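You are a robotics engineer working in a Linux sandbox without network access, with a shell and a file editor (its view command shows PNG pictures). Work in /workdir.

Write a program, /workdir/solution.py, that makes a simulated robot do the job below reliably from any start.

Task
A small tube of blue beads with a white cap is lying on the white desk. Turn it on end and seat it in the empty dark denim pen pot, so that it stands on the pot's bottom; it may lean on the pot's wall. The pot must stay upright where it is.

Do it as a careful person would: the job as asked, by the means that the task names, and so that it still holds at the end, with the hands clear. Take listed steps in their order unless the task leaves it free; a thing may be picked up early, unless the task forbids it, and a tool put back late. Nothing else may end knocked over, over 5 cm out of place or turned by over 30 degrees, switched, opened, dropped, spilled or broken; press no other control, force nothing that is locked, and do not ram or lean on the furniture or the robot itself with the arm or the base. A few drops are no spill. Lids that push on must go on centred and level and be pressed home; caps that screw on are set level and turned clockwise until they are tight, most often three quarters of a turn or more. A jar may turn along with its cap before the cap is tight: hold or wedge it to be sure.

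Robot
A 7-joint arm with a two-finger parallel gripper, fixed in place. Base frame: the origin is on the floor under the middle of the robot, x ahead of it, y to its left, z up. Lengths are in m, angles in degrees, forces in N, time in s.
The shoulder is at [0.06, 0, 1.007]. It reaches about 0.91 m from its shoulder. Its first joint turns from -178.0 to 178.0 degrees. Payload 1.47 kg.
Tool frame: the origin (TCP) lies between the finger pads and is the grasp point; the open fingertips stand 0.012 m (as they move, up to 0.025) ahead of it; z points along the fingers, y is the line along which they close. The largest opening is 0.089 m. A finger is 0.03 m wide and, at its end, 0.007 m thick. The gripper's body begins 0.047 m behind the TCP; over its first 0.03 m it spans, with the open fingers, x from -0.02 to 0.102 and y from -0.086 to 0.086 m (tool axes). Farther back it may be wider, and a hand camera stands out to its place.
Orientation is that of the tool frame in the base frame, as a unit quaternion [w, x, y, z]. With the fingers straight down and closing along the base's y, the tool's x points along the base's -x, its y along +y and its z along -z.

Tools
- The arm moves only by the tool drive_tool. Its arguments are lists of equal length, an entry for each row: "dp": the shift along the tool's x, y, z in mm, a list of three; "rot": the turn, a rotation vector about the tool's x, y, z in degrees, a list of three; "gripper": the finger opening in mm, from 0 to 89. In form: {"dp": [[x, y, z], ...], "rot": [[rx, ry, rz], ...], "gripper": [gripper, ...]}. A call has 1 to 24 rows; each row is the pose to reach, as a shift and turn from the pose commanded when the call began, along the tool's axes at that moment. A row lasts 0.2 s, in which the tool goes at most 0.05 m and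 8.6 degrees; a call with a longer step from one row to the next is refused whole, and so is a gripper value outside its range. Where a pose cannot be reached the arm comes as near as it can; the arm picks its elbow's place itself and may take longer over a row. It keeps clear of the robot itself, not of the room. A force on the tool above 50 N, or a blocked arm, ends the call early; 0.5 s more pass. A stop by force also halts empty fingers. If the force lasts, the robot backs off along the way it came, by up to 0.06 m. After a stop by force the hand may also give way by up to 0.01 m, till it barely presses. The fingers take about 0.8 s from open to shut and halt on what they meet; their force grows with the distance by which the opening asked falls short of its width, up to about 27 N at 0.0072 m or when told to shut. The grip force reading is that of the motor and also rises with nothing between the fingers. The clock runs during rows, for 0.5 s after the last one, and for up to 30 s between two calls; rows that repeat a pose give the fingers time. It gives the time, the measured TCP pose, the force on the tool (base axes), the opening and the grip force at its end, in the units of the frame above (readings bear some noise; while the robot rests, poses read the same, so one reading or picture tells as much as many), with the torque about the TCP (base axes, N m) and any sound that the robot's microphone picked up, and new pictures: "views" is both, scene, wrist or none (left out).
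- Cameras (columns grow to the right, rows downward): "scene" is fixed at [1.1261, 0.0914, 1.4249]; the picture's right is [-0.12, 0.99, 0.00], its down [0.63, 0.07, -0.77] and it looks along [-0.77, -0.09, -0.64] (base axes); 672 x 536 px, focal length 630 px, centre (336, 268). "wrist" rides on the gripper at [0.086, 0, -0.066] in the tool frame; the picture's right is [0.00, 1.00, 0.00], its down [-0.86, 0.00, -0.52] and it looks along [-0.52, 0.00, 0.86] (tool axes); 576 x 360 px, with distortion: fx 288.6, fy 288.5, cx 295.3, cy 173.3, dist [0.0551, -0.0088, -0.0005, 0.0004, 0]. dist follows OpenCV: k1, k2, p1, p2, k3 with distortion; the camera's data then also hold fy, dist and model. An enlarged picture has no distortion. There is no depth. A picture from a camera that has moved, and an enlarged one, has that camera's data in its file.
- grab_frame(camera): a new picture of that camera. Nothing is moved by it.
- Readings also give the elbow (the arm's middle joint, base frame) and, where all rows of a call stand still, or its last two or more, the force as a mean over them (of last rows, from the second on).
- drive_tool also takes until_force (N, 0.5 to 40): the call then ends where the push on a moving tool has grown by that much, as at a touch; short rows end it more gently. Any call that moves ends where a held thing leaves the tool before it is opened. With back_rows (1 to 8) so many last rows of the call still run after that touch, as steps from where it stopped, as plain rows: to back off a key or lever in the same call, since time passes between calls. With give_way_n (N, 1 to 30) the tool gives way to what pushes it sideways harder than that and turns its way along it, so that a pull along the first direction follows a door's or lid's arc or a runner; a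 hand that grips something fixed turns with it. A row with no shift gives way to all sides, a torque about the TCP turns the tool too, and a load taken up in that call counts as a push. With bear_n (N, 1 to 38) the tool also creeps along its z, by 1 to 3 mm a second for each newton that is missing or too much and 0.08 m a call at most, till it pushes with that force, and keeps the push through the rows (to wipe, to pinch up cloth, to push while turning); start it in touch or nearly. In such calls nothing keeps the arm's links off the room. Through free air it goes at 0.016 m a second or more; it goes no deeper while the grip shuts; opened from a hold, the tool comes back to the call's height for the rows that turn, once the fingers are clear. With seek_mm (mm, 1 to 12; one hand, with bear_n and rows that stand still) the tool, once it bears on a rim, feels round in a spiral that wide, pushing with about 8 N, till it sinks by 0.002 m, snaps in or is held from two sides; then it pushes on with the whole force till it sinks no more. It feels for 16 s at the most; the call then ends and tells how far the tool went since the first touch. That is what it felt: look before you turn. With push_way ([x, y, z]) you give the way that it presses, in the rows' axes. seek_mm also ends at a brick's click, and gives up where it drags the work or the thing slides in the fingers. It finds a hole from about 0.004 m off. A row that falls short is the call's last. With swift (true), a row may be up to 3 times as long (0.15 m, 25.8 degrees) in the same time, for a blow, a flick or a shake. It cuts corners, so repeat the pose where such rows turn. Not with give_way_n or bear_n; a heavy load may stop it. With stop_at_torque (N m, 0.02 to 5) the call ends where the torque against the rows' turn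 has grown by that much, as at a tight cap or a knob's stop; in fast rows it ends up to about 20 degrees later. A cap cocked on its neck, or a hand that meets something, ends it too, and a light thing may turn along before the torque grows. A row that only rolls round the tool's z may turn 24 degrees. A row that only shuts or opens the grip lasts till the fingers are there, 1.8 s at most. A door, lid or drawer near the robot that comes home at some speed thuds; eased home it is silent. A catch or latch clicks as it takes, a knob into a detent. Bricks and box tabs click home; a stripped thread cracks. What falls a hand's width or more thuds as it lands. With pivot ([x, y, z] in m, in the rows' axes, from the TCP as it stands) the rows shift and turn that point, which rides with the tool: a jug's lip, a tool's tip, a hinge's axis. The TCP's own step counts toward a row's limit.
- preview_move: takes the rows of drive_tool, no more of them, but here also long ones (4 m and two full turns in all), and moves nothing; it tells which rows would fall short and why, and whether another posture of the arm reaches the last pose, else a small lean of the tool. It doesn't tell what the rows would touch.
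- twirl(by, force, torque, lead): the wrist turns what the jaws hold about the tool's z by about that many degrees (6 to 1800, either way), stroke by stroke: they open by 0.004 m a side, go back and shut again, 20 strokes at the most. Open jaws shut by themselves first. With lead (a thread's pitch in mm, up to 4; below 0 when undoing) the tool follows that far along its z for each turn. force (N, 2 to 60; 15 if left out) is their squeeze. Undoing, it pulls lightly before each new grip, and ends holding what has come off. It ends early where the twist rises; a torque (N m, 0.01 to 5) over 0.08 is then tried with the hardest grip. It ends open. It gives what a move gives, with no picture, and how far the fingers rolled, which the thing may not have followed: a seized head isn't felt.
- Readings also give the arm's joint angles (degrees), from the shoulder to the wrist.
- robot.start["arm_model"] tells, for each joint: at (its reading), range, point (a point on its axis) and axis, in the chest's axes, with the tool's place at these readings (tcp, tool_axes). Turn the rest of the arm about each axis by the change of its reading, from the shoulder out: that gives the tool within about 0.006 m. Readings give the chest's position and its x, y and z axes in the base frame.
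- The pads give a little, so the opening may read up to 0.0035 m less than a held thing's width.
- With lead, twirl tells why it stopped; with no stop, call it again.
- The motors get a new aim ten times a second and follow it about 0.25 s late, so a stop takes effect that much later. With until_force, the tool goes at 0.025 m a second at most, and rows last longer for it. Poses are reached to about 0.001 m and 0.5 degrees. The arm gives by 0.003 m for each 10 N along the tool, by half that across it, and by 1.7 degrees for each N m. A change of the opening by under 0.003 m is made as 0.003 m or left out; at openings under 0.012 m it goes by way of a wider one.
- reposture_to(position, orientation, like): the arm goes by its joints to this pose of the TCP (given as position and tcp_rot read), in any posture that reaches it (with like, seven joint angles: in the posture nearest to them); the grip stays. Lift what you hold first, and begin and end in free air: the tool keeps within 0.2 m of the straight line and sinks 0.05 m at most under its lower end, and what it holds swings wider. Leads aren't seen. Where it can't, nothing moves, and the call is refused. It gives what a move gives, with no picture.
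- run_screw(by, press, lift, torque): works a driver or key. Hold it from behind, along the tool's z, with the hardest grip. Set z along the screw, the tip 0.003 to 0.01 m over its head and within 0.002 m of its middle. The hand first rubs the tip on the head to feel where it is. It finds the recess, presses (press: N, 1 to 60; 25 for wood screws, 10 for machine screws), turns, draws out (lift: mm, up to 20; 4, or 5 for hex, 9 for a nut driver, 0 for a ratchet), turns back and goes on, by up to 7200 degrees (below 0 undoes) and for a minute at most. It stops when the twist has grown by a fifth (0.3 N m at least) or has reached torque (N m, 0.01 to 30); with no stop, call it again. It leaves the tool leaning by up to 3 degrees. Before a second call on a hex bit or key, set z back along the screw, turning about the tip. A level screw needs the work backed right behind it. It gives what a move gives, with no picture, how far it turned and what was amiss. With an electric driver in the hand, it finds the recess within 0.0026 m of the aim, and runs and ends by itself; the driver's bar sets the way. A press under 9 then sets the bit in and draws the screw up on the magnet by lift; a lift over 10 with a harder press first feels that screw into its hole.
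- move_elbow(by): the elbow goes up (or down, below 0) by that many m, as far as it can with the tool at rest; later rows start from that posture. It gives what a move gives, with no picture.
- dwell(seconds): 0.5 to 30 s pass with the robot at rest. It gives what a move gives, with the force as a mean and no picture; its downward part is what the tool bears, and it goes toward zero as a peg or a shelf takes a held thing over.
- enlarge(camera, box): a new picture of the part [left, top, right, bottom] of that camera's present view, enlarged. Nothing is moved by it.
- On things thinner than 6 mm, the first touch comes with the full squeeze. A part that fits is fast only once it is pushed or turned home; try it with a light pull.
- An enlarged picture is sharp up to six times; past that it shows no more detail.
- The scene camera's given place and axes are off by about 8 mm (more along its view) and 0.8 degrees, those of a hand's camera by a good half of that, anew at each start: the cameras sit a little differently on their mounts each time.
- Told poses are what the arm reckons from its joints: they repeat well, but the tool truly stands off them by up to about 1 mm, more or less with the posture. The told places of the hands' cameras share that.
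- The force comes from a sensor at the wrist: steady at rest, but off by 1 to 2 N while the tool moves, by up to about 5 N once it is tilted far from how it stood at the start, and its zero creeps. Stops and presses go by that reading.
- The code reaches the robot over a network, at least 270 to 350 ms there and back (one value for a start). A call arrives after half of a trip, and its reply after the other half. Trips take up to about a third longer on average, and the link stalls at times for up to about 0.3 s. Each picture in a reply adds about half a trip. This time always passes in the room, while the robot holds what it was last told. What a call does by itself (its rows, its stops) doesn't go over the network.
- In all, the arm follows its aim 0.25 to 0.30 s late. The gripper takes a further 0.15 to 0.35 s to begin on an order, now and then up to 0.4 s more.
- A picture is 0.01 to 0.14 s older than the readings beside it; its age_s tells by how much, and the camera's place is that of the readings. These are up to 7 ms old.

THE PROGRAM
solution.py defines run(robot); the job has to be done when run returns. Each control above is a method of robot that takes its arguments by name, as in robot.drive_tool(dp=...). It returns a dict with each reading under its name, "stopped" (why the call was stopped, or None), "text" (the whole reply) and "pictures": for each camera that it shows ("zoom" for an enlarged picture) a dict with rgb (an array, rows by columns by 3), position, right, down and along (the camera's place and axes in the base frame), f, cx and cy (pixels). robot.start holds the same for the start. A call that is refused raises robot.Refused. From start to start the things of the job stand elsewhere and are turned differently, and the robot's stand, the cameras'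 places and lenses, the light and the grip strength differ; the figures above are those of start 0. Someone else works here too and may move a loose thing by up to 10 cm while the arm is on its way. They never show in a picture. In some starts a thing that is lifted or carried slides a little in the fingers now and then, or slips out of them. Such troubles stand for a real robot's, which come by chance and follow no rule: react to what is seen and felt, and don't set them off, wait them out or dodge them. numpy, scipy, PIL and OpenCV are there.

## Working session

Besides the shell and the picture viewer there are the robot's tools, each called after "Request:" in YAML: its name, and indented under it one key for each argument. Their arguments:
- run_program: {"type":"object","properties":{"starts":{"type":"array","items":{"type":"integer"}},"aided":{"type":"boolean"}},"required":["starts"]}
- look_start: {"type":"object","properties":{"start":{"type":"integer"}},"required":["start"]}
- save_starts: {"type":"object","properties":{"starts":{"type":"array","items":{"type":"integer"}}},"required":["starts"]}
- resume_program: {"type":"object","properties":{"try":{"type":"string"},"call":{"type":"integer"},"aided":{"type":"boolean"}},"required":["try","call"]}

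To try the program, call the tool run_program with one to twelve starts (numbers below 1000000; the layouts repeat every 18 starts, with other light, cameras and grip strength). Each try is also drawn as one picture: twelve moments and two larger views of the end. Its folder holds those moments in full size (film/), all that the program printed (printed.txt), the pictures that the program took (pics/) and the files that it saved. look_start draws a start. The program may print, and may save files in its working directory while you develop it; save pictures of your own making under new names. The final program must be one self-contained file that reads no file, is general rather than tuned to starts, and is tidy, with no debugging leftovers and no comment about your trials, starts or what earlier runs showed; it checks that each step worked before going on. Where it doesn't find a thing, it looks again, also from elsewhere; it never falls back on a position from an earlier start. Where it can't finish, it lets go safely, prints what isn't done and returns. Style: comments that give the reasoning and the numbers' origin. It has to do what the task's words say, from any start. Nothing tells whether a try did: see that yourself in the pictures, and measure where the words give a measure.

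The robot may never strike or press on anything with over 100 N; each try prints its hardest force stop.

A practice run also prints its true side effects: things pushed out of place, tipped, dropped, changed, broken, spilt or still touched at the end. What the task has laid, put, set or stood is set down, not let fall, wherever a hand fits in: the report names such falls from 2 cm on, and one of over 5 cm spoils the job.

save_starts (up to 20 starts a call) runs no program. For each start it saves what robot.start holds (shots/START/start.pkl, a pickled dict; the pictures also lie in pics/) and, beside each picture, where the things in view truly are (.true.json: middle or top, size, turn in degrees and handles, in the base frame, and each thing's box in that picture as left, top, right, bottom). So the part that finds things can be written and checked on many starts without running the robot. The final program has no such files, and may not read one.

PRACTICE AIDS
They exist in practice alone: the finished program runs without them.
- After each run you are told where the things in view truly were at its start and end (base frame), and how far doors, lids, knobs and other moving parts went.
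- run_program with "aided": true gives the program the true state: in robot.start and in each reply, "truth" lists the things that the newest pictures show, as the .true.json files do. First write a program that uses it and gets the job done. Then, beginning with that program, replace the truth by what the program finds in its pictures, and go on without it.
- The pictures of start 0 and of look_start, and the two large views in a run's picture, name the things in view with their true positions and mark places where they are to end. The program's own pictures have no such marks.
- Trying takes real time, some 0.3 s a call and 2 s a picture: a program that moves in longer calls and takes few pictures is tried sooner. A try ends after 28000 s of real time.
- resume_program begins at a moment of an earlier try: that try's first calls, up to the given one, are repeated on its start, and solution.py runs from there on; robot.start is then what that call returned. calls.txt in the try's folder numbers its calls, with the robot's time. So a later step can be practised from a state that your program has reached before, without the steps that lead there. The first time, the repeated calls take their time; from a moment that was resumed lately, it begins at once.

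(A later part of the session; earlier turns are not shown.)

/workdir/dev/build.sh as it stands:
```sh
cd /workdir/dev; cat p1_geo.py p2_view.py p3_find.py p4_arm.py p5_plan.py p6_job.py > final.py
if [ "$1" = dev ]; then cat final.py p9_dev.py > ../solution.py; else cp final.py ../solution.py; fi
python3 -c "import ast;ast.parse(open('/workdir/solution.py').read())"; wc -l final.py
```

View /workdir/runs/012_start26/film.png

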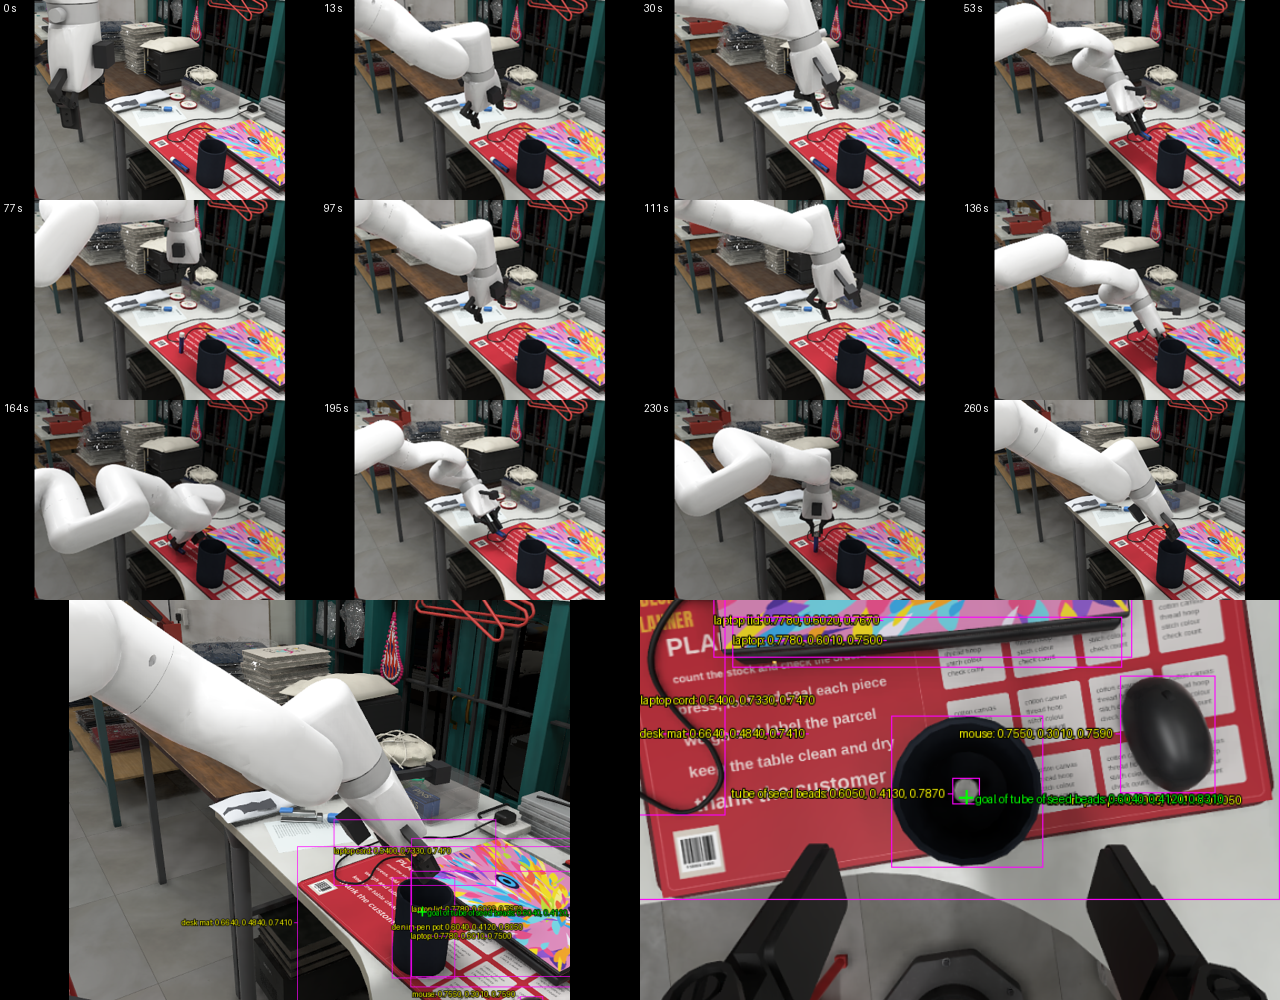

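```bash
cd /workdir; grep -o -i '"[^"]*goal[^]]*]' shots/8/pics/000_scene.true.json start0/pics/*.json | head -5; ls runs/012_start26 runs/012_start26/film; grep -n "view\|SEARCH\|! check" runs/012_start26/log.txt | sed -n 8,20p | cut -c1-130; python3 - <<'EOF'
import cv2,glob
f=sorted(glob.glob('/workdir/runs/012_start26/film/*'))
im=cv2.imread('/workdir/runs/012_start26/film.png')
cv2.imwrite('/workdir/pics/goal.png',cv2.resize(im[770:830,900:1280],None,fx=4,fy=4,interpolation=cv2.INTER_CUBIC))
EOF
```

```text
runs/012_start26:
calls.txt
film
film.png
log.txt
map.png
pics
printed.txt
shots.pkl
solution.py

runs/012_start26/film:
00_0s.png
01_13s.png
02_30s.png
03_53s.png
04_77s.png
05_97s.png
06_111s.png
07_136s.png
08_164s.png
09_195s.png
10_230s.png
11_260s.png
24:  view 7 t=83 p [0.4969 0.534  0.8615] j [ 50  53   1  56  -1  72 -30]
30:  view 8 t=97 p [0.4677 0.4446 0.9564] j [  28   16   18  106    6   43 -104]
32:  view 9 t=102 p [0.5869 0.4932 0.921 ] j [44 55 -3 43  3 76 -1]
34:SEARCH False [0.59   0.5069 0.7517] yaw 9 z 0.00 sc 0.90  cpu 0.7
35:  view 10 t=106 p [0.5698 0.5121 0.9179] j [ 81  47 -38  81 -27  41  59]
37:   ! check_tube: the tube is not where it was
41:  view 11 t=111 p [0.5654 0.3998 0.9919] j [ 70  25 -36  91   7  52  93]
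43:  view 12 t=116 p [0.6013 0.5184 0.9238] j [47 53 -7 50  6 64 -2]
45:  view 13 t=122 p [0.5016 0.4865 0.9568] j [  33   26   15   91    4   48 -102]
47:SEARCH False [0.589  0.5068 0.7517] yaw 9 z 0.00 sc 0.89  cpu 2.5
48:  view 14 t=130 p [0.5749 0.5127 0.9182] j [ 69  53 -27  59 -14  62  45]
51:  view 15 t=136 p [0.5754 0.5114 0.8016] j [ 70  60 -28  67 -14  48  49]
60:  view 16 t=177 p [0.4654 0.5477 0.9172] j [ 83  54 -29  59 -23  75 110]
```

View /workdir/pics/goal.png

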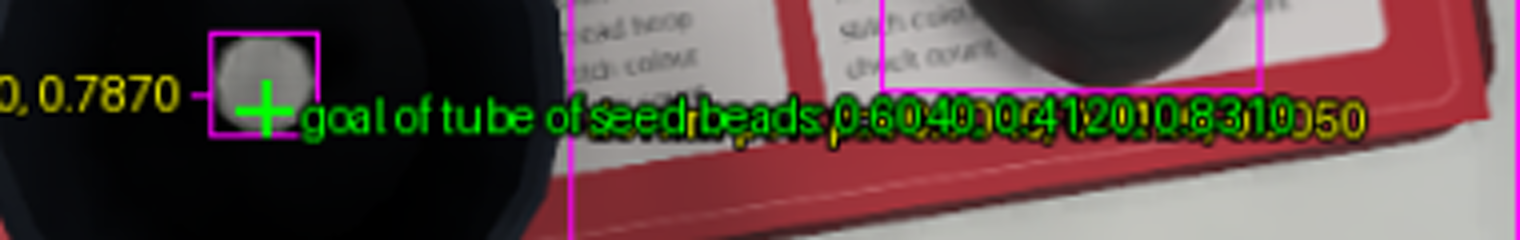

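```bash
cd /workdir && bash dev/build.sh && wc -l solution.py && sed -n 1,400p solution.py
```

```text
1117 final.py
1117 solution.py
"""Stand the tube of beads in the pen pot.

The pot is deeper than the tube is long, and the fingers go only some 48 mm into it, so
the tube can be set down on its bottom only if it hangs from the fingertips by its cap.
No grip on a lying tube gives that. So the job is done in stages, each chosen from what
the wrist camera shows:

  lying     grip it with the hand slanted by 45 degrees, swing the hand through 90 degrees
            and stand it on a free spot (if that grip is out of reach or too near the pot,
            first lay it down elsewhere with an easier grip);
  standing  take it from above by the cap and lower it to the pot's bottom;
  in pot    done.

A tube that slips, topples or is moved by someone is simply looked for and taken again.
Lengths are in m and angles in degrees, unless a name or comment says mm.
"""
import itertools
from collections import namedtuple
from contextlib import suppress
from functools import lru_cache

import cv2
import numpy as np
from scipy import ndimage
from scipy.optimize import least_squares
from scipy.spatial.transform import Rotation

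UP = np.array([0.0, 0.0, 1.0])

# The robot, from its data sheet and arm model.
SHOULDER = np.array([0.06, 0.0, 1.007])
WRIST_BACK, WRIST_ASIDE = 0.247, 0.076  # the wrist joint, seen from the TCP
MAX_STRETCH = 0.640                     # upper arm and forearm come to 0.649
MAX_YAW = 152.0                         # the last joint's 175, less room for the elbow's swing
TIP = 0.0255                            # nearly shut fingertips, ahead of the TCP
CAMERA_AT = np.array([0.086, 0.0, -0.066])
CAMERA_ALONG = np.array([-0.52, 0.0, 0.854])

# The things' sizes. The desk's height is only a first guess; it is measured in the survey.
DESK_GUESS = 0.74
TUBE_LENGTH, TUBE_RADIUS, CAP_LENGTH, CAP_RADIUS = 0.082, 0.008, 0.014, 0.009
POT_RADIUS, POT_HEIGHT, POT_WALL, POT_FLOOR = 0.042, 0.125, 0.004, 0.005
LOW_THINGS = 0.042  # the laptop and the mouse are up to 34 mm high

WIDE_OPEN, GRIP_OPENING = 89, 36  # mm; the latter leaves 9 mm on each side of the cap
# So much of the cap is taken between the fingertips. With more, the linkage would meet the
# pot's rim before the tube's foot is on the bottom.
CAP_GRIP = 0.011
HOVER = 0.175     # the TCP's height above the desk at which the fingertips clear the rim by 25 mm
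BACK_OFF = 0.04   # draws the slanted fingers off a standing tube


# ---------------------------------------------------------------- geometry

def heading(angle):
    """Level unit vector(s) with this azimuth."""
    a = np.radians(angle)
    return np.stack([np.cos(a), np.sin(a), np.zeros_like(a)], axis=-1)


def azimuth(v):
    return np.degrees(np.arctan2(v[..., 1], v[..., 0]))


def outward(p):
    """Azimuth in which p lies from the shoulder."""
    return azimuth(p - SHOULDER)


def wrap(angle):
    return (angle + 180.0) % 360.0 - 180.0


def unit(v):
    return v / np.maximum(np.linalg.norm(v, axis=-1, keepdims=True), 1e-9)


def apart(a, b):
    """Level distance."""
    return np.linalg.norm((a - b)[..., :2], axis=-1)


def at_height(p, z):
    return np.array([p[0], p[1], z])


def turn(axis, angle):
    return Rotation.from_rotvec(axis * np.radians(angle)).as_matrix()


def angle_between(R, Q):
    return np.degrees(np.arccos(np.clip((np.trace(R.T @ Q) - 1) / 2, -1, 1)))


def square_grid(centre, half, step):
    """Level grid of points about centre, as rows (y) by columns (x) by 3."""
    ticks = np.arange(-round(half / step), round(half / step) + 1) * step
    x, y = np.meshgrid(ticks, ticks)
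    return centre + np.stack([x, y, np.zeros_like(x)], axis=-1)


def tool_frame(yaw, pitch=0.0, roll=0.0):
    """Fingers down with the camera's side toward yaw; pitch swings the fingers toward yaw
    (which raises the camera), roll leans the hand sideways."""
    ahead = heading(yaw)
    side = np.cross(ahead, UP)
    return turn(ahead, roll) @ turn(side, pitch) @ np.column_stack([ahead, side, -UP])


def swing_and_yaw(p, R):
    """Split an orientation into the fingers' swing from straight down (a rotation vector)
    and the camera side's yaw from outward, which is about what the last joint turns."""
    axis = np.cross(-UP, R[:, 2])
    swing = unit(axis) * np.arctan2(np.linalg.norm(axis), -R[2, 2])
    ahead = Rotation.from_rotvec(-swing).as_matrix() @ R[:, 0]
    return swing, wrap(azimuth(ahead) - outward(p))


def reachable(p, R):
    """The wrist joint may lie anywhere on a circle round the tool's axis; the point of it
    nearest to the shoulder must be within the arm's length."""
    v = p - WRIST_BACK * R[:, 2] - SHOULDER
    along = v @ R[:, 2]
    stretch = np.hypot(along, np.linalg.norm(v - along * R[:, 2]) - WRIST_ASIDE)
    return stretch < MAX_STRETCH and abs(swing_and_yaw(p, R)[1]) < MAX_YAW


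# The hand's shape, measured in square-on pictures of it. A part is a block between two
# cross-sections, each given as (z, x from, x to, y from, y to) in mm in the tool frame.

def finger_parts(opening):
    """The pads and the ribs behind them, at an opening in mm."""
    h = opening / 2
    return mirrored([((25.5, -16, 16, h, h + 7), (-14, -16, 16, h, h + 7)),
                     ((18, -8, 8, h + 7, h + 14), (-15, -8, 8, h + 7, h + 14))])


def link_parts(opening):
    """The linkage, which flares at 45 degrees from 15 mm behind the TCP."""
    h = opening / 2
    return mirrored([((-15, -14, 14, h, h + 16), (-30, -14, 14, h, h + 30)),
                     ((-30, -14, 14, h, h + 30), (-39, -8, 8, h, h + 51)),
                     ((-39, -7, 7, 40, h + 51), (-70, -7, 7, 40, 53))])


BODY_PARTS = [((-46, -22, 22, -52, 52), (-150, -38, 38, -50, 50)),    # housing
              ((-80, -58, -35, -17, 17), (-118, -58, -35, -17, 17)),  # box on its back
              ((-62, 72, 100, -15, 15), (-98, 72, 108, -15, 15)),     # camera
              ((-90, 70, 85, -6, 6), (-125, 30, 45, -6, 6)),          # camera's strut
              ((-150, -45, 45, -45, 45), (-200, -45, 45, -45, 45))]   # flange


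def mirrored(parts):
    return parts + [tuple((z, x0, x1, -y1, -y0) for z, x0, x1, y0, y1 in part) for part in parts]


@lru_cache(maxsize=None)
def hand_points(opening):
    """Points (m, tool frame) on the hand's faces, at most 12 mm apart."""
    def ticks(a, b):
        return np.linspace(a, b, int(abs(b - a) / 12) + 2)

    points = []
    for first, last in finger_parts(opening) + link_parts(opening) + BODY_PARTS:
        levels = np.linspace(first, last, len(ticks(first[0], last[0])))
        for k, (z, x0, x1, y0, y1) in enumerate(levels):
            points += [(x, y, z) for x in ticks(x0, x1) for y in ticks(y0, y1)
                       if k in (0, len(levels) - 1) or x in (x0, x1) or y in (y0, y1)]
    return np.array(points) / 1000


def tube_points(tube):
    """Points round the tube, in its pose's frame."""
    across = np.linalg.svd(tube.axis[None])[2][1:]
    ring = CAP_RADIUS * heading(np.arange(0, 360, 60))[:, :2] @ across
    spine = tube.centre + np.outer(np.linspace(-0.5, 0.5, 7) * TUBE_LENGTH, tube.axis)
    return (spine[:, None] + ring).reshape(-1, 3)


def pot_points(pot):
    ring = pot + POT_RADIUS * heading(np.arange(0, 360, 15))
    return np.vstack([ring, ring + POT_HEIGHT * UP])


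def pot_gap(points, pot):
    """Least distance from the points to the pot, taken as a solid cylinder."""
    beside = np.maximum(apart(points, pot) - POT_RADIUS, 0)
    above = np.maximum(points[..., 2] - pot[2] - POT_HEIGHT, 0)
    return np.hypot(beside, above).min()


# ---------------------------------------------------------------- pictures

def balanced(rgb):
    """The picture with its brightness and colour cast taken out: the brighter of its greyish
    pixels (desk, paper, print) are made a neutral 200."""
    pixels = rgb.reshape(-1, 3).astype(np.float32)
    low, high = pixels.min(axis=1), pixels.max(axis=1)
    greyish = pixels[low >= 0.75 * high]
    white = np.median(greyish[greyish[:, 1] >= np.percentile(greyish[:, 1], 85)], axis=0)
    white *= max(1.0, 130 / max(white[1], 1.0))  # with no white in view, don't overdo it
    return rgb.astype(np.float32) * (200 / np.maximum(white, 1.0))


def ramp(x, zero, one):
    return np.clip((x - zero) / (one - zero), 0.0, 1.0)


class View:
    """A picture with its camera. mount is the camera's shift and turn (in its own axes)
    from where the robot says it is; hidden marks what the hand covers."""

    def __init__(self, picture, mount=np.zeros(6)):
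        self.picture = picture
        self.rgb = balanced(picture["rgb"])
        self.focal = np.array([picture["f"], picture.get("fy", picture["f"])])
        self.centre = np.array([picture["cx"], picture["cy"]]) - 0.5
        self.lens = np.array(picture.get("dist", np.zeros(5)), float)
        self.hidden = np.zeros(self.rgb.shape[:2], np.float32)
        self.set_mount(mount)

        r, g, b = np.moveaxis(cv2.GaussianBlur(self.rgb, (0, 0), 0.8), -1, 0)
        low, high = np.minimum(np.minimum(r, g), b), np.maximum(np.maximum(r, g), b)
        # The tube's clear wall mirrors the red mat, so violet counts as blue. The 5 keeps most
        # of the pot's navy out, the limit on green the sky blues of printed things.
        self.blue = ramp((np.minimum(b - g, b - 0.5 * r) - 5) / (b + 25), 0.02, 0.14) * ramp(g, 150, 110)
        self.white = ramp(low / (high + 1), 0.5, 0.72) * ramp(low, 35, 75)
        # Tube and pot are darkest in red, in which the mat and the desk are both bright;
        # the cap stands out best in green.
        self.light, self.pale = np.log(r + 8), np.log(g + 8)

    def set_mount(self, mount):
        told = np.column_stack([self.picture[k] for k in ("right", "down", "along")])
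        self.position = self.picture["position"] + told @ mount[:3]
        self.axes = told @ Rotation.from_rotvec(mount[3:]).as_matrix()

    def project(self, points):
        local = (points - self.position) @ self.axes
        xy = local[..., :2] / np.maximum(local[..., 2:], 1e-3)
        x, y = xy[..., 0], xy[..., 1]
        r2 = np.minimum(x * x + y * y, 2.5)  # past the corners the lens model folds back
        k1, k2, p1, p2, k3 = self.lens
        radial = 1 + r2 * (k1 + r2 * (k2 + r2 * k3))
        bent = np.stack([x * radial + 2 * p1 * x * y + p2 * (r2 + 2 * x * x),
                         y * radial + 2 * p2 * x * y + p1 * (r2 + 2 * y * y)], axis=-1)
        return bent * self.focal + self.centre

    def on_plane(self, pixels, z):
        """Where the rays of these pixels meet the level plane at height z."""
        xy = cv2.undistortPoints(((pixels - self.centre) / self.focal).reshape(-1, 1, 2),
                                 np.eye(3), self.lens)[:, 0]
        rays = np.column_stack([xy, np.ones(len(xy))]) @ self.axes.T
        return self.position + rays * ((z - self.position[2]) / np.minimum(rays[:, 2:], -1e-3))

    def sample(self, image, pixels, outside=0.0):
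        """An image of this view's size, read at the given pixels."""
        at = [pixels[..., 1], pixels[..., 0]]
        if image.ndim == 2:
            return ndimage.map_coordinates(image, at, order=1, cval=outside)
        return np.stack([self.sample(image[..., k], pixels, outside) for k in range(3)], axis=-1)

    def sees(self, pixels):
        return self.sample(self.hidden, pixels, outside=1.0) < 0.5

    def hide(self, corners, margin=5):
        """Mark the outline of these points as covered."""
        outline = cv2.convexHull(np.clip(self.project(corners), -4000, 4000).astype(np.int32))
        cv2.fillConvexPoly(self.hidden, outline, 1.0)
        cv2.polylines(self.hidden, [outline], True, 1.0, 2 * margin)

    def hide_hand(self, p, R, opening):
        # The fingers draw back as they open: by 13 mm in all, on a link of 55 mm.
        back = 55 - np.sqrt(55 ** 2 - (0.5 * opening - 9) ** 2)
        for part in finger_parts(opening) + link_parts(opening):
            corners = [(x, y, z - back) for z, x0, x1, y0, y1 in part
                       for x in (x0, x1) for y in (y0, y1)]
            self.hide(p + np.array(corners) / 1000 @ R.T)

    def plan(self, grid):
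        """The picture laid flat onto a level grid, and where it has something to show."""
        pixels = self.project(grid)
        return self.sample(self.rgb, pixels), self.sees(pixels)


def is_red(rgb):
    r, g, b = np.moveaxis(rgb, -1, 0)
    return (r > 1.7 * g) & (r > 1.5 * b) & (r > 45)


def matching_spots(a, b, grid, search):
    """Pixels of the same spots of the desk mat's print in two views. Both are laid flat
    onto the grid, where a spot looks alike in them and is off by under search cells."""
    half = 14
    (flat_a, seen_a), (flat_b, seen_b) = a.plan(grid), b.plan(grid)
    # Only the mat is sure to lie in the desk's plane; gaudy things on it are under a third red.
    on_mat = cv2.blur(is_red(flat_a).astype(np.float32), (2 * half + 1,) * 2) > 0.3
    usable = cv2.erode((seen_a & seen_b).astype(np.uint8), np.ones((2 * half + 9,) * 2),
                       borderValue=0) & on_mat
    grey_a, grey_b = (cv2.GaussianBlur(f[..., 1], (0, 0), 1.0) for f in (flat_a, flat_b))
    corners = cv2.goodFeaturesToTrack(grey_a, 200, 0.03, 10, mask=usable, blockSize=9)
    padded = np.pad(grey_b, search)
    pairs = []
    for x, y in [] if corners is None else corners[:, 0].astype(int):
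        patch = grey_a[y - half:y + half + 1, x - half:x + half + 1]
        window = padded[y - half:y + half + 2 * search + 1, x - half:x + half + 2 * search + 1]
        match = cv2.matchTemplate(window, patch, cv2.TM_CCOEFF_NORMED)
        _, best, _, (i, j) = cv2.minMaxLoc(match)
        if best > 0.8 and 0 < i < 2 * search and 0 < j < 2 * search:
            shift = [k - search + 0.5 * (m[0] - m[2]) / min(m[0] - 2 * m[1] + m[2], -1e-6)
                     for k, m in ((i, match[j, i - 1:i + 2]), (j, match[j - 1:j + 2, i]))]
            cell = grid[0, 1, 0] - grid[0, 0, 0]
            pairs.append((grid[y, x], grid[y, x] + cell * np.append(shift, 0)))
    pairs = np.reshape(pairs, (-1, 2, 3))
    return a.project(pairs[:, 0]), b.project(pairs[:, 1])


def calibrate(views, centre):
    """The wrist camera's mount and the desk's height, such that views taken with the hand
    turned different ways agree on where the print on the desk is. None if too little matches."""
    # Unknowns and their scatter: the mount (some 4 mm, more along the view, and 0.45 degrees),
    # the desk's height, and each view's own offset, as the arm is up to 1 mm off its told pose.
    mount_spread = [0.003, 0.003, 0.007] + [np.radians(0.4)] * 3
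    own_spread = [0.0004] * 3 + [np.radians(0.05)] * 3
    spread = np.array(mount_spread + [0.02] + own_spread * len(views))
    found = np.zeros(len(spread))

    def gaps(x):
        for view, own in zip(views, x[7:].reshape(-1, 6)):
            view.set_mount(x[:6] + own)
        return np.vstack([b.project(a.on_plane(pa, centre[2] + x[6])) - pb for a, b, pa, pb in pairs])

    for search in (28, 6):
        grid = square_grid(centre + found[6] * UP, 0.25, 0.001)
        pairs = [(a, b, *matching_spots(a, b, grid, search))
                 for a, b in itertools.combinations(views, 2)]
        pairs = [pair for pair in pairs if len(pair[2]) >= 8]
        if len(pairs) < len(views) - 1:
            return None
        for tolerance in (8.0, 2.0, 0.7):  # px; false matches lose their weight step by step
            weight = 1 / (1 + (gaps(found) ** 2).sum(axis=1, keepdims=True) / tolerance ** 2)
            found = least_squares(lambda x: np.append(2 * weight * gaps(x), x / spread),
                                  found, x_scale=spread, max_nfev=5).x
        if np.median(np.abs(gaps(found))) > 1.0:
            return None
    return found[:6], centre[2] + found[6]



# ---------------------------------------------------------------- finding the things

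Tube = namedtuple("Tube", "centre axis score")  # axis points from the foot to the cap


def climb(score, start, steps, rounds):
    """Grid search about start, with the steps halved in each round."""
    offsets = np.array(list(itertools.product((0, -1, 1, -2, 2), repeat=len(start))))
    best = np.array(start, float)
    for k in range(rounds):
        trials = best + offsets * np.array(steps) / 2 ** k
        best = trials[np.argmax(score(trials))]
    return best


def seen_mean(values, seen, unseen=0.0):
    """Mean over the samples in view (last axis). Where under 60 % of them are, the missing
    ones count as unseen."""
    missing = np.maximum(0.6 * seen.shape[-1] - seen.sum(axis=-1), 0)
    return ((values * seen).sum(axis=-1) + unseen * missing) / (seen.sum(axis=-1) + missing)


def cylinder_outline(view, feet, axes, length, radius, arc, side, covered=None):
    """Pixels round the outlines of cylinders: arc of them at each end and side along each
    side. The end covered (0 or 1), if any, runs into something else, which hides its face."""
    to_camera = view.position - feet
    level = (to_camera * axes).sum(axis=-1, keepdims=True)
    off_axis = to_camera - level * axes
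    front = unit(off_axis)
    sideways = np.cross(axes, front)
    graze = np.arccos(radius / np.maximum(np.linalg.norm(off_axis, axis=-1, keepdims=True), radius))
    # An end whose face shows is bounded by its far arc, any other by its near arc.
    t, run = np.linspace(-1, 1, arc), np.linspace(0, 1, side + 2)[1:-1]
    ends = [np.where(shows & (end != covered), np.pi - (np.pi - graze) * t, graze * t)
            for end, shows in enumerate((level < 0, level > length))]
    angle = np.hstack([ends[0], graze + 0 * run, ends[1][:, ::-1], -graze + 0 * run])[..., None]
    along = length * np.concatenate([0 * t, run, 1 + 0 * t, 1 - run])[:, None]
    return view.project(feet[:, None] + along * axes[:, None]
                        + radius * (np.cos(angle) * front[:, None] + np.sin(angle) * sideways[:, None]))


def across_outline(view, image, outline, reach):
    """The image reach px inside and outside an outline, and each sample's weight: the length
    of outline that it stands for, or 0 where it is hidden."""
    run = np.roll(outline, -1, axis=1) - np.roll(outline, 1, axis=1)
    normal = unit(run[..., ::-1] * [1, -1])
    spokes = outline - outline.mean(axis=1, keepdims=True)
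    normal *= np.sign((normal * spokes).sum(axis=(1, 2), keepdims=True))
    inner, outer = outline - reach * normal, outline + reach * normal
    length = np.linalg.norm(run, axis=-1) + 1e-6
    weight = view.sees(inner) * view.sees(outer) * length / length.mean(axis=1, keepdims=True)
    return view.sample(image, inner), view.sample(image, outer), weight
```

```bash
cd /workdir && sed -n 400,780p solution.py
```

```text
    return view.sample(image, inner), view.sample(image, outer), weight


def within_outline(view, image, outline, unseen=0.0):
    """Mean of the image halfway between an outline and its middle."""
    core = (outline + outline.mean(axis=1, keepdims=True)) / 2
    return seen_mean(view.sample(image, core), view.sees(core), unseen)


def in_pixels(view, places, length):
    """How long this length looks at each of the places, but at least the lens's blur."""
    distance = np.linalg.norm(places - view.position, axis=-1)
    return np.maximum(length * view.focal[0] / distance, 1.5)[:, None, None]


def pot_score(view, feet, reach):
    """0 to 1: how well pots standing at feet show as a dark shape with a brighter surround.
    The two sides of the outline are read reach from it."""
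    # 0.5 mm off the radius: the pot has 16 flats.
    outline = cylinder_outline(view, feet, UP[None], POT_HEIGHT, POT_RADIUS - 0.0005, 20, 7)
    inner, outer, weight = across_outline(view, view.light, outline,
                                          in_pixels(view, feet + POT_HEIGHT * UP, reach))
    edge = np.tanh(np.maximum(outer - inner, 0) / 0.8) * darkness(inner)
    return seen_mean(edge, weight) * within_outline(view, darkness(view.light), outline)


def darkness(light):
    return ramp(light, np.log(110), np.log(60))


def find_pot(view, near, within):
    """The best fit of the pot's base at the height of near, and its score."""
    step = 0.006
    feet = square_grid(near, within, step).reshape(-1, 3)
    waist = view.project(feet + 0.6 * POT_HEIGHT * UP)
    feet = feet[view.sample(darkness(view.light), waist) > 0.5]
    if len(feet) == 0:
        return near, 0.0
    foot = feet[np.argmax(pot_score(view, feet, 0.8 * step))]
    for reach in (0.004, 0.002, 0.001):
        foot = climb(lambda x: pot_score(view, x, reach), foot, [reach / 2, reach / 2, 0], 2)
    return foot, pot_score(view, foot[None], 0.003)[0]  # wide enough for a blurry lens


def tube_score(view, centres, axes, reaches):
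    """0 to 1: how well tubes at these poses show as a dark bluish bar with a white cap."""
    feet = centres - TUBE_LENGTH / 2 * axes
    neck = TUBE_LENGTH - CAP_LENGTH
    body = cylinder_outline(view, feet, axes, neck, TUBE_RADIUS, 6, 7, covered=1)
    cap = cylinder_outline(view, feet + neck * axes, axes, CAP_LENGTH, CAP_RADIUS, 6, 2, covered=0)
    bar = brim = 0.0
    for reach in reaches:
        reach = in_pixels(view, centres, reach)
        inner, outer, weight = across_outline(view, view.light, body, reach)
        bar += seen_mean(np.tanh(np.maximum(outer - inner, 0) / 0.5), np.sqrt(weight), 0.3) / len(reaches)
        # On white print only the cap's shading tells it from the ground behind the foot.
        inner, outer, weight = across_outline(view, view.pale, cap, reach)
        brim += seen_mean(np.tanh(np.abs(outer - inner) / 0.2)[:, 6:], weight[:, 6:] > 0, 0.5) / len(reaches)
    blue = within_outline(view, view.blue, body, 0.3)
    white = within_outline(view, view.white, cap, 0.6)
    return bar * ramp(blue, 0.0, 0.5) * (0.2 + 0.8 * white * (0.6 + 0.4 * brim))


def posed(x, standing, desk):
    """Centres and axes of tubes on the desk, from rows of x, y and (if lying) yaw."""
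    z = desk + (TUBE_LENGTH / 2 if standing else CAP_RADIUS)
    centres = np.column_stack([x[:, :2], np.full(len(x), z)])
    return centres, (UP + 0 * centres if standing else heading(x[:, 2]))


def fit_tube(views, start, standing, desk):
    """The tube's pose near start (x, y and, if it lies, yaw). Its score is the mean of the two
    best views, as the pot or the hand may hide it in the others."""
    def scores(x):
        return np.array([tube_score(view, *posed(x, standing, desk), (0.0012, 0.003)) for view in views])

    best = climb(lambda x: scores(x).sum(axis=0), start, [0.005, 0.005, 5.0][:len(start)], 5)
    centres, axes = posed(best[None], standing, desk)
    return Tube(centres[0], axes[0], np.sort(scores(best[None])[:, 0])[-2:].mean())


def find_tube(views, near, within):
    """The best fit of the tube, lying or standing, on the desk about near."""
    fits = [Tube(near, UP, 0.0)]
    places = square_grid(near, within, 0.004).reshape(-1, 3)
    for standing in (False, True):
        centres, _ = posed(places, standing, near[2])
        blue = sum(view.sample(view.blue, view.project(centres)) > 0.4 for view in views)
        trials = places[blue >= min(2, len(views)), :2]
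        if not standing:
            trials = np.array([(x, y, yaw) for x, y in trials for yaw in range(0, 360, 10)])
        if len(trials) == 0:
            continue
        rough = sum(tube_score(view, *posed(trials, standing, near[2]), (0.004,)) for view in views)
        for _ in range(4):
            seed = trials[np.argmax(rough)]
            fits.append(fit_tube(views, seed, standing, near[2]))
            rough[(np.abs(trials - seed) < [0.02, 0.02, 45][:len(seed)]).all(axis=1)] = 0
    return max(fits, key=lambda fit: fit.score)


def bright_area_in_pot(view, pot):
    """Area (m2, taken at the height of a standing tube's cap) of what shows bright in the
    pot's mouth. The empty pot is nearly black inside."""
    ring = (POT_RADIUS - POT_WALL - 0.002) * heading(np.arange(0, 360, 15))
    mouth = np.zeros(view.hidden.shape, np.uint8)
    cv2.fillConvexPoly(mouth, np.round(view.project(pot + POT_HEIGHT * UP + ring)).astype(np.int32), 1)
    bright = (view.pale > np.log(45)) & (mouth > 0)
    return bright.sum() * ((view.position[2] - pot[2] - TUBE_LENGTH) / view.focal[0]) ** 2


# ---------------------------------------------------------------- moving the arm

class Setback(Exception):
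    """A step did not work out. The hand is then cleared and the scene looked at anew."""


class NotFound(Setback):
    """A whole search has come to nothing."""


def eased(p, R):
    """The pose, with the hand leant outward as far as the arm's length demands."""
    side = np.cross(heading(outward(p)), UP)
    leant = (turn(side, lean) @ R for lean in range(35))
    return p, next((each for each in leant if reachable(p, each)), R)


def path(start, goal, step=0.035):
    """Poses for the rows from start to goal. The yaw goes the way that the last joint can turn,
    never through its dead zone; 6.5 degrees of yaw and swing stay under a row's 8.6."""
    (p0, R0), (p1, R1) = start, goal
    (swing0, yaw0), (swing1, yaw1) = swing_and_yaw(p0, R0), swing_and_yaw(p1, R1)
    turning = yaw1 - yaw0 + wrap(outward(p1) - outward(p0))
    angle = np.hypot(turning, np.degrees(np.linalg.norm(swing1 - swing0)))
    rows = int(np.ceil(max(np.linalg.norm(p1 - p0) / step, angle / 6.5, 1)))
    return [(p0 + t * (p1 - p0),
             Rotation.from_rotvec(swing0 + t * (swing1 - swing0)).as_matrix()
             @ tool_frame(outward(p0) + yaw0 + t * turning))
            for t in np.arange(1, rows + 1) / rows]


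def rows_for(poses, p0, R0):
    """Poses as the shifts (mm) and turns from (p0, R0) that drive_tool takes."""
    turns = [np.zeros(3)]
    for _, R in poses:
        short = Rotation.from_matrix(R0.T @ R).as_rotvec(degrees=True)
        # Past half a turn, go on the long way round.
        turns.append(min(short, short - 360 * unit(short), key=lambda v: np.linalg.norm(v - turns[-1])))
    return {"dp": [(1000 * R0.T @ (p - p0)).tolist() for p, _ in poses],
            "rot": [v.tolist() for v in turns[1:]]}


class Arm:
    """Moves to poses in the base frame. Any move that doesn't get there raises a Setback."""

    def __init__(self, robot):
        self.robot = robot
        self.grip = 1000 * robot.start["opening"]  # the opening asked for, in mm
        self.read(robot.start)

    def read(self, reading):
        self.reading = reading
        self.p = np.array(reading["position"], float)
        self.R = Rotation.from_quat(np.roll(reading["tcp_rot"], -1)).as_matrix()
        self.opening = 1000 * reading["opening"]

    def holds_tube(self):
        """The tube reads 16 to 18 mm in the fingers, and up to 24 when gripped askew."""
        return self.grip == 0 and 11 < self.opening < 27

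    def is_twisted(self):
        """Whether the elbow has wandered off to one side, or the wrist has turned over."""
        joints = self.reading["joint angles"]
        return abs(joints[2]) > 40 or abs(joints[4]) > 110

    def call(self, tool, **arguments):
        try:
            return tool(**arguments)
        except self.robot.Refused as refusal:
            raise Setback(f"a move was refused ({refusal})") from refusal

    def can_follow(self, poses):
        rows = poses[::-int(np.ceil(len(poses) / 24))][::-1]
        preview = self.call(self.robot.preview_move, gripper=[self.grip] * len(rows),
                            **rows_for(rows, self.p, self.R))
        return "would fall short" not in preview

    def drive(self, poses, look=False, **options):
        """Run through the poses; gives why the arm stopped early, or None."""
        start = self.p, self.R
        held = self.holds_tube()
        for first in range(0, len(poses), 24):
            rows = poses[first:first + 24]
            if look and first + 24 >= len(poses):
                options["views"] = "wrist"
            self.read(self.call(self.robot.drive_tool, gripper=[self.grip] * len(rows),
                                **rows_for(rows, *start), **options))
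            if held and not self.holds_tube():
                raise Setback("the tube slipped out of the fingers")
            if self.reading["stopped"]:
                break
            start = rows[-1]
        return self.reading["stopped"]

    def go(self, p, R, step=0.035, look=False, **options):
        poses = path((self.p, self.R), (p, R), step)
        # The arm lags by 0.3 s: two more rows let it come to rest before a picture.
        stopped = self.drive(poses + poses[-1:] * (2 if look else 1), look, **options)
        if stopped:
            raise Setback(f"the arm was stopped ({stopped})")
        # Poses are met to 1 mm and 0.5 degrees, unless a joint is at its limit.
        if np.linalg.norm(self.p - p) > 0.004 or angle_between(self.R, R) > 2.5:
            raise Setback("the arm fell short of its pose")

    def go_gently(self, p, R, look=False):
        """Slowly, stopping at anything in the way. The sensor is off by 2 N while moving."""
        self.go(p, R, 0.02, look, until_force=5.0)

    def touch_down(self, depth):
        """Sink by 1 mm a row till something bears; False if nothing does within depth."""
        return bool(self.drive(path((self.p, self.R), (self.p - depth * UP, self.R), 0.001), until_force=2.5))

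    def rise(self, z):
        """Straight up to the height z, or as near to it as the arm's posture allows."""
        if self.p[2] < z:
            self.drive(path((self.p, self.R), eased(at_height(self.p, z), self.R)))

    def set_grip(self, opening):
        self.grip = opening
        self.drive([(self.p, self.R)])

    def unfold(self, p, R):
        """Go through free air to a pose, ending with the elbow up over the line from the shoulder
        and the forearm unrolled, where no joint is near its limit."""
        like = [outward(p), 0, 0, 90, 0, 60, -swing_and_yaw(p, R)[1]]
        self.read(self.call(self.robot.reposture_to, position=p.tolist(), like=[float(a) for a in like],
                            orientation=np.roll(Rotation.from_matrix(R).as_quat(), 1).tolist()))


# ---------------------------------------------------------------- choosing grips and places

# A way to grip. For a lying tube, yaw is the camera's side counted from the cap's end, and along
# the distance from the foot; for a standing one, yaw is an azimuth and along is not used.
Style = namedtuple("Style", "yaw pitch roll along")

# Slanted, with the camera toward the foot: swung through 90 degrees, the tube then stands with
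# the hand slanted the other way. Some 55 mm from the foot, the camera clears the desk by 40 mm.
STANDING_UP = [Style(180, 45, roll, along) for roll in (0, 7, -7) for along in (0.055, 0.062, 0.048)]
SHIFTING = [Style(*each) for each in itertools.product(
    (180, 0), (0, 15, -15, 30, 45), (0, 10, -10, 20, -20), (0.041, 0.026, 0.056))]


def stands(tube):
    return tube.axis[2] > 0.7


def signed_distance(inside, cell):
    """Distance to a region's edge: positive within it, negative outside."""
    return cell * (ndimage.distance_transform_edt(inside) - ndimage.distance_transform_edt(~inside))


class Desk:
    """Where the pot and the low things (laptop, mouse, cable) are, and what room that leaves."""
    CELL = 0.002

    def __init__(self, views, centre, pot, tube):
        self.pot = pot
        self.failed = []  # poses of the hand that did not work out
        self.grid = square_grid(centre, 0.36, self.CELL)
        flats, seen = map(np.array, zip(*(view.plan(self.grid) for view in views)))

        def most_views(shows):
            return 2 * (shows & seen).sum(axis=0) >= np.maximum(seen.sum(axis=0), 1)

        # The mat, its print and the white desk: all are bright in red and alike in green and blue.
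        # The cable is too thin to show black; it is found as a line darker than its sides.
        r, g, b = np.moveaxis(flats, -1, 0)
        plain = (r > 60) & (r > 0.85 * g) & (np.abs(g - b) < 0.15 * r)
        line = r < 0.55 * ndimage.grey_closing(r, (1, 7, 7))
        bare = most_views(ndimage.median_filter(plain, (1, 3, 3)) & ~ndimage.maximum_filter(line, (1, 3, 3)))
        bare |= apart(self.grid, pot) < POT_RADIUS + 0.01
        for point in tube_points(tube):
            bare |= apart(self.grid, point) < 0.012
        self.clearance = signed_distance(bare, self.CELL)

        # Only the mat is sure to be level and within the desk's edge. It is the outline of the
        # largest red patch; the pot may hide the link between its parts.
        red = most_views(is_red(flats)) & (seen.sum(axis=0) > 1)
        patches, _ = ndimage.label(red | (apart(self.grid, pot) < POT_RADIUS + 0.02))
        mat = np.zeros(bare.shape, np.uint8)
        if red.any():
            largest = red & (patches == np.bincount(patches[red]).argmax())
            cv2.fillConvexPoly(mat, cv2.convexHull(cv2.findNonZero(largest.astype(np.uint8))), 1)
        self.room = signed_distance(bare & (mat > 0), self.CELL)

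    @property
    def height(self):
        return self.pot[2]

    def read(self, chart, points):
        cells = (points - self.grid[0, 0]) / self.CELL
        return ndimage.map_coordinates(chart, [cells[..., 1], cells[..., 0]], order=1, mode="nearest")

    def hand_cost(self, p, R):
        """How ill the hand fits at this pose: 0 with ample room, infinite where it can't be."""
        if not reachable(p, R):
            return np.inf
        points = p + hand_points(GRIP_OPENING) @ R.T
        gap = pot_gap(points, self.pot)
        if gap < 0.006:  # the pot's place is known to 3 mm
            return np.inf
        low = points[points[:, 2] < self.height + LOW_THINGS]
        clearance = self.read(self.clearance, low).min() if len(low) else 1.0
        failures = sum(np.linalg.norm(p - q) < 0.025 and angle_between(R, Q) < 12 for q, Q in self.failed)
        # Leant outward by some 30 degrees the hand is in line with the forearm, which makes the
        # wrist and the elbow swing about.
        bend = np.degrees(np.arccos(np.clip(R[:, 2] @ tool_frame(outward(p), 30)[:, 2], -1, 1)))
        return (60 * max(0.02 - gap, 0) + 50 * max(0.006 - clearance, 0) + 0.01 * max(28 - bend, 0)
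                + 1.5 * failures)

    def grip_pose(self, tube, style):
        if stands(tube):
            R = tool_frame(style.yaw, style.pitch)
            return tube.centre + (TUBE_LENGTH / 2 - CAP_GRIP) * UP - TIP * R[:, 2], R
        # The lowest corner of the fingers is on the desk; the tube passes 6 mm behind it.
        R = tool_frame(azimuth(tube.axis) + style.yaw, style.pitch, style.roll)
        pad = R @ [-0.014 * np.sign(style.pitch), 0, TIP - 0.006]
        lowest = (hand_points(GRIP_OPENING) @ R[2]).min()
        return at_height(tube.centre + (style.along - TUBE_LENGTH / 2) * tube.axis - pad,
                         self.height - lowest), R

    def best_grip(self, tube, options):
        """The cheapest of the options (cost, style), with the hand's fit counted in."""
        best = np.inf, None
        for cost, style in sorted(options):
            if cost >= best[0]:
                break
            best = min(best, (cost + self.hand_cost(*self.grip_pose(tube, style)), style), key=lambda b: b[0])
        return best

    def lying_grip(self, tube, may_shift=True):
        """A roll tips the tube in the fingers, and shifting it first takes one more grip."""
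        options = [(0.02 * abs(s.roll) + 3 * abs(s.along - 0.055), s) for s in STANDING_UP]
        if may_shift:
            options += [(1 + 0.02 * abs(s.roll) + 0.004 * abs(s.pitch) + 3 * abs(s.along - TUBE_LENGTH / 2), s)
                        for s in SHIFTING if s not in STANDING_UP]
        return self.best_grip(tube, options)

    def cap_grip(self, tube, last_yaw):
        """The tube has flats, so the fingers best close the way they did before."""
        return self.best_grip(tube, [(0.5 * (off % 90 > 0) + 0.1 * (off % 180 > 0) + 0.03 * pitch
                                      + 0.001 * abs(wrap(last_yaw + off - outward(tube.centre))),
                                      Style(last_yaw + off, pitch, 0, 0))
                                     for off in range(0, 360, 15) for pitch in (0, 12)])

    def spots(self, start):
        """Free spots on the mat as (cost, spot), the best first: with 60 mm of room all round,
        130 mm from the pot, near enough for the upright hand, and not far to carry to."""
        spots = self.grid[::5, ::5].reshape(-1, 3)
        room, to_pot = self.read(self.room, spots), apart(spots, self.pot)
        costs = (20 * np.maximum(0.06 - room, 0) + 2 * np.abs(to_pot - 0.13)
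                 + 10 * np.maximum(apart(spots, SHOULDER) - 0.66, 0) + 0.5 * apart(spots, start))
        return [(costs[k], spots[k]) for k in np.argsort(costs) if room[k] > 0.02 and to_pot[k] > 0.09]

    def place(self, held, pitch, hand):
        """Where to put down the tube (held, in the tool frame) with the hand at this pitch, so
        that the next grip is easy. Gives the hand's pose, or None."""
        best = np.inf, None
        yaw_now = swing_and_yaw(*hand)[1]
        for spot_cost, spot in self.spots(hand[0])[:300]:
            if spot_cost >= best[0]:
                break
            for yaw in range(-150, 151, 15):
                R = tool_frame(outward(spot) + yaw, pitch)
                tube = Tube(spot, R @ held.axis, 1.0)
                tube = tube._replace(centre=spot + (TUBE_LENGTH / 2 if stands(tube) else CAP_RADIUS) * UP)
                p = tube.centre - R @ held.centre
                cost = (spot_cost + 0.001 * abs(yaw - yaw_now) + self.hand_cost(p, R)
                        + 50 * max(0.025 - self.read(self.room, tube_points(tube)).min(), 0))
                if cost >= best[0]:
```

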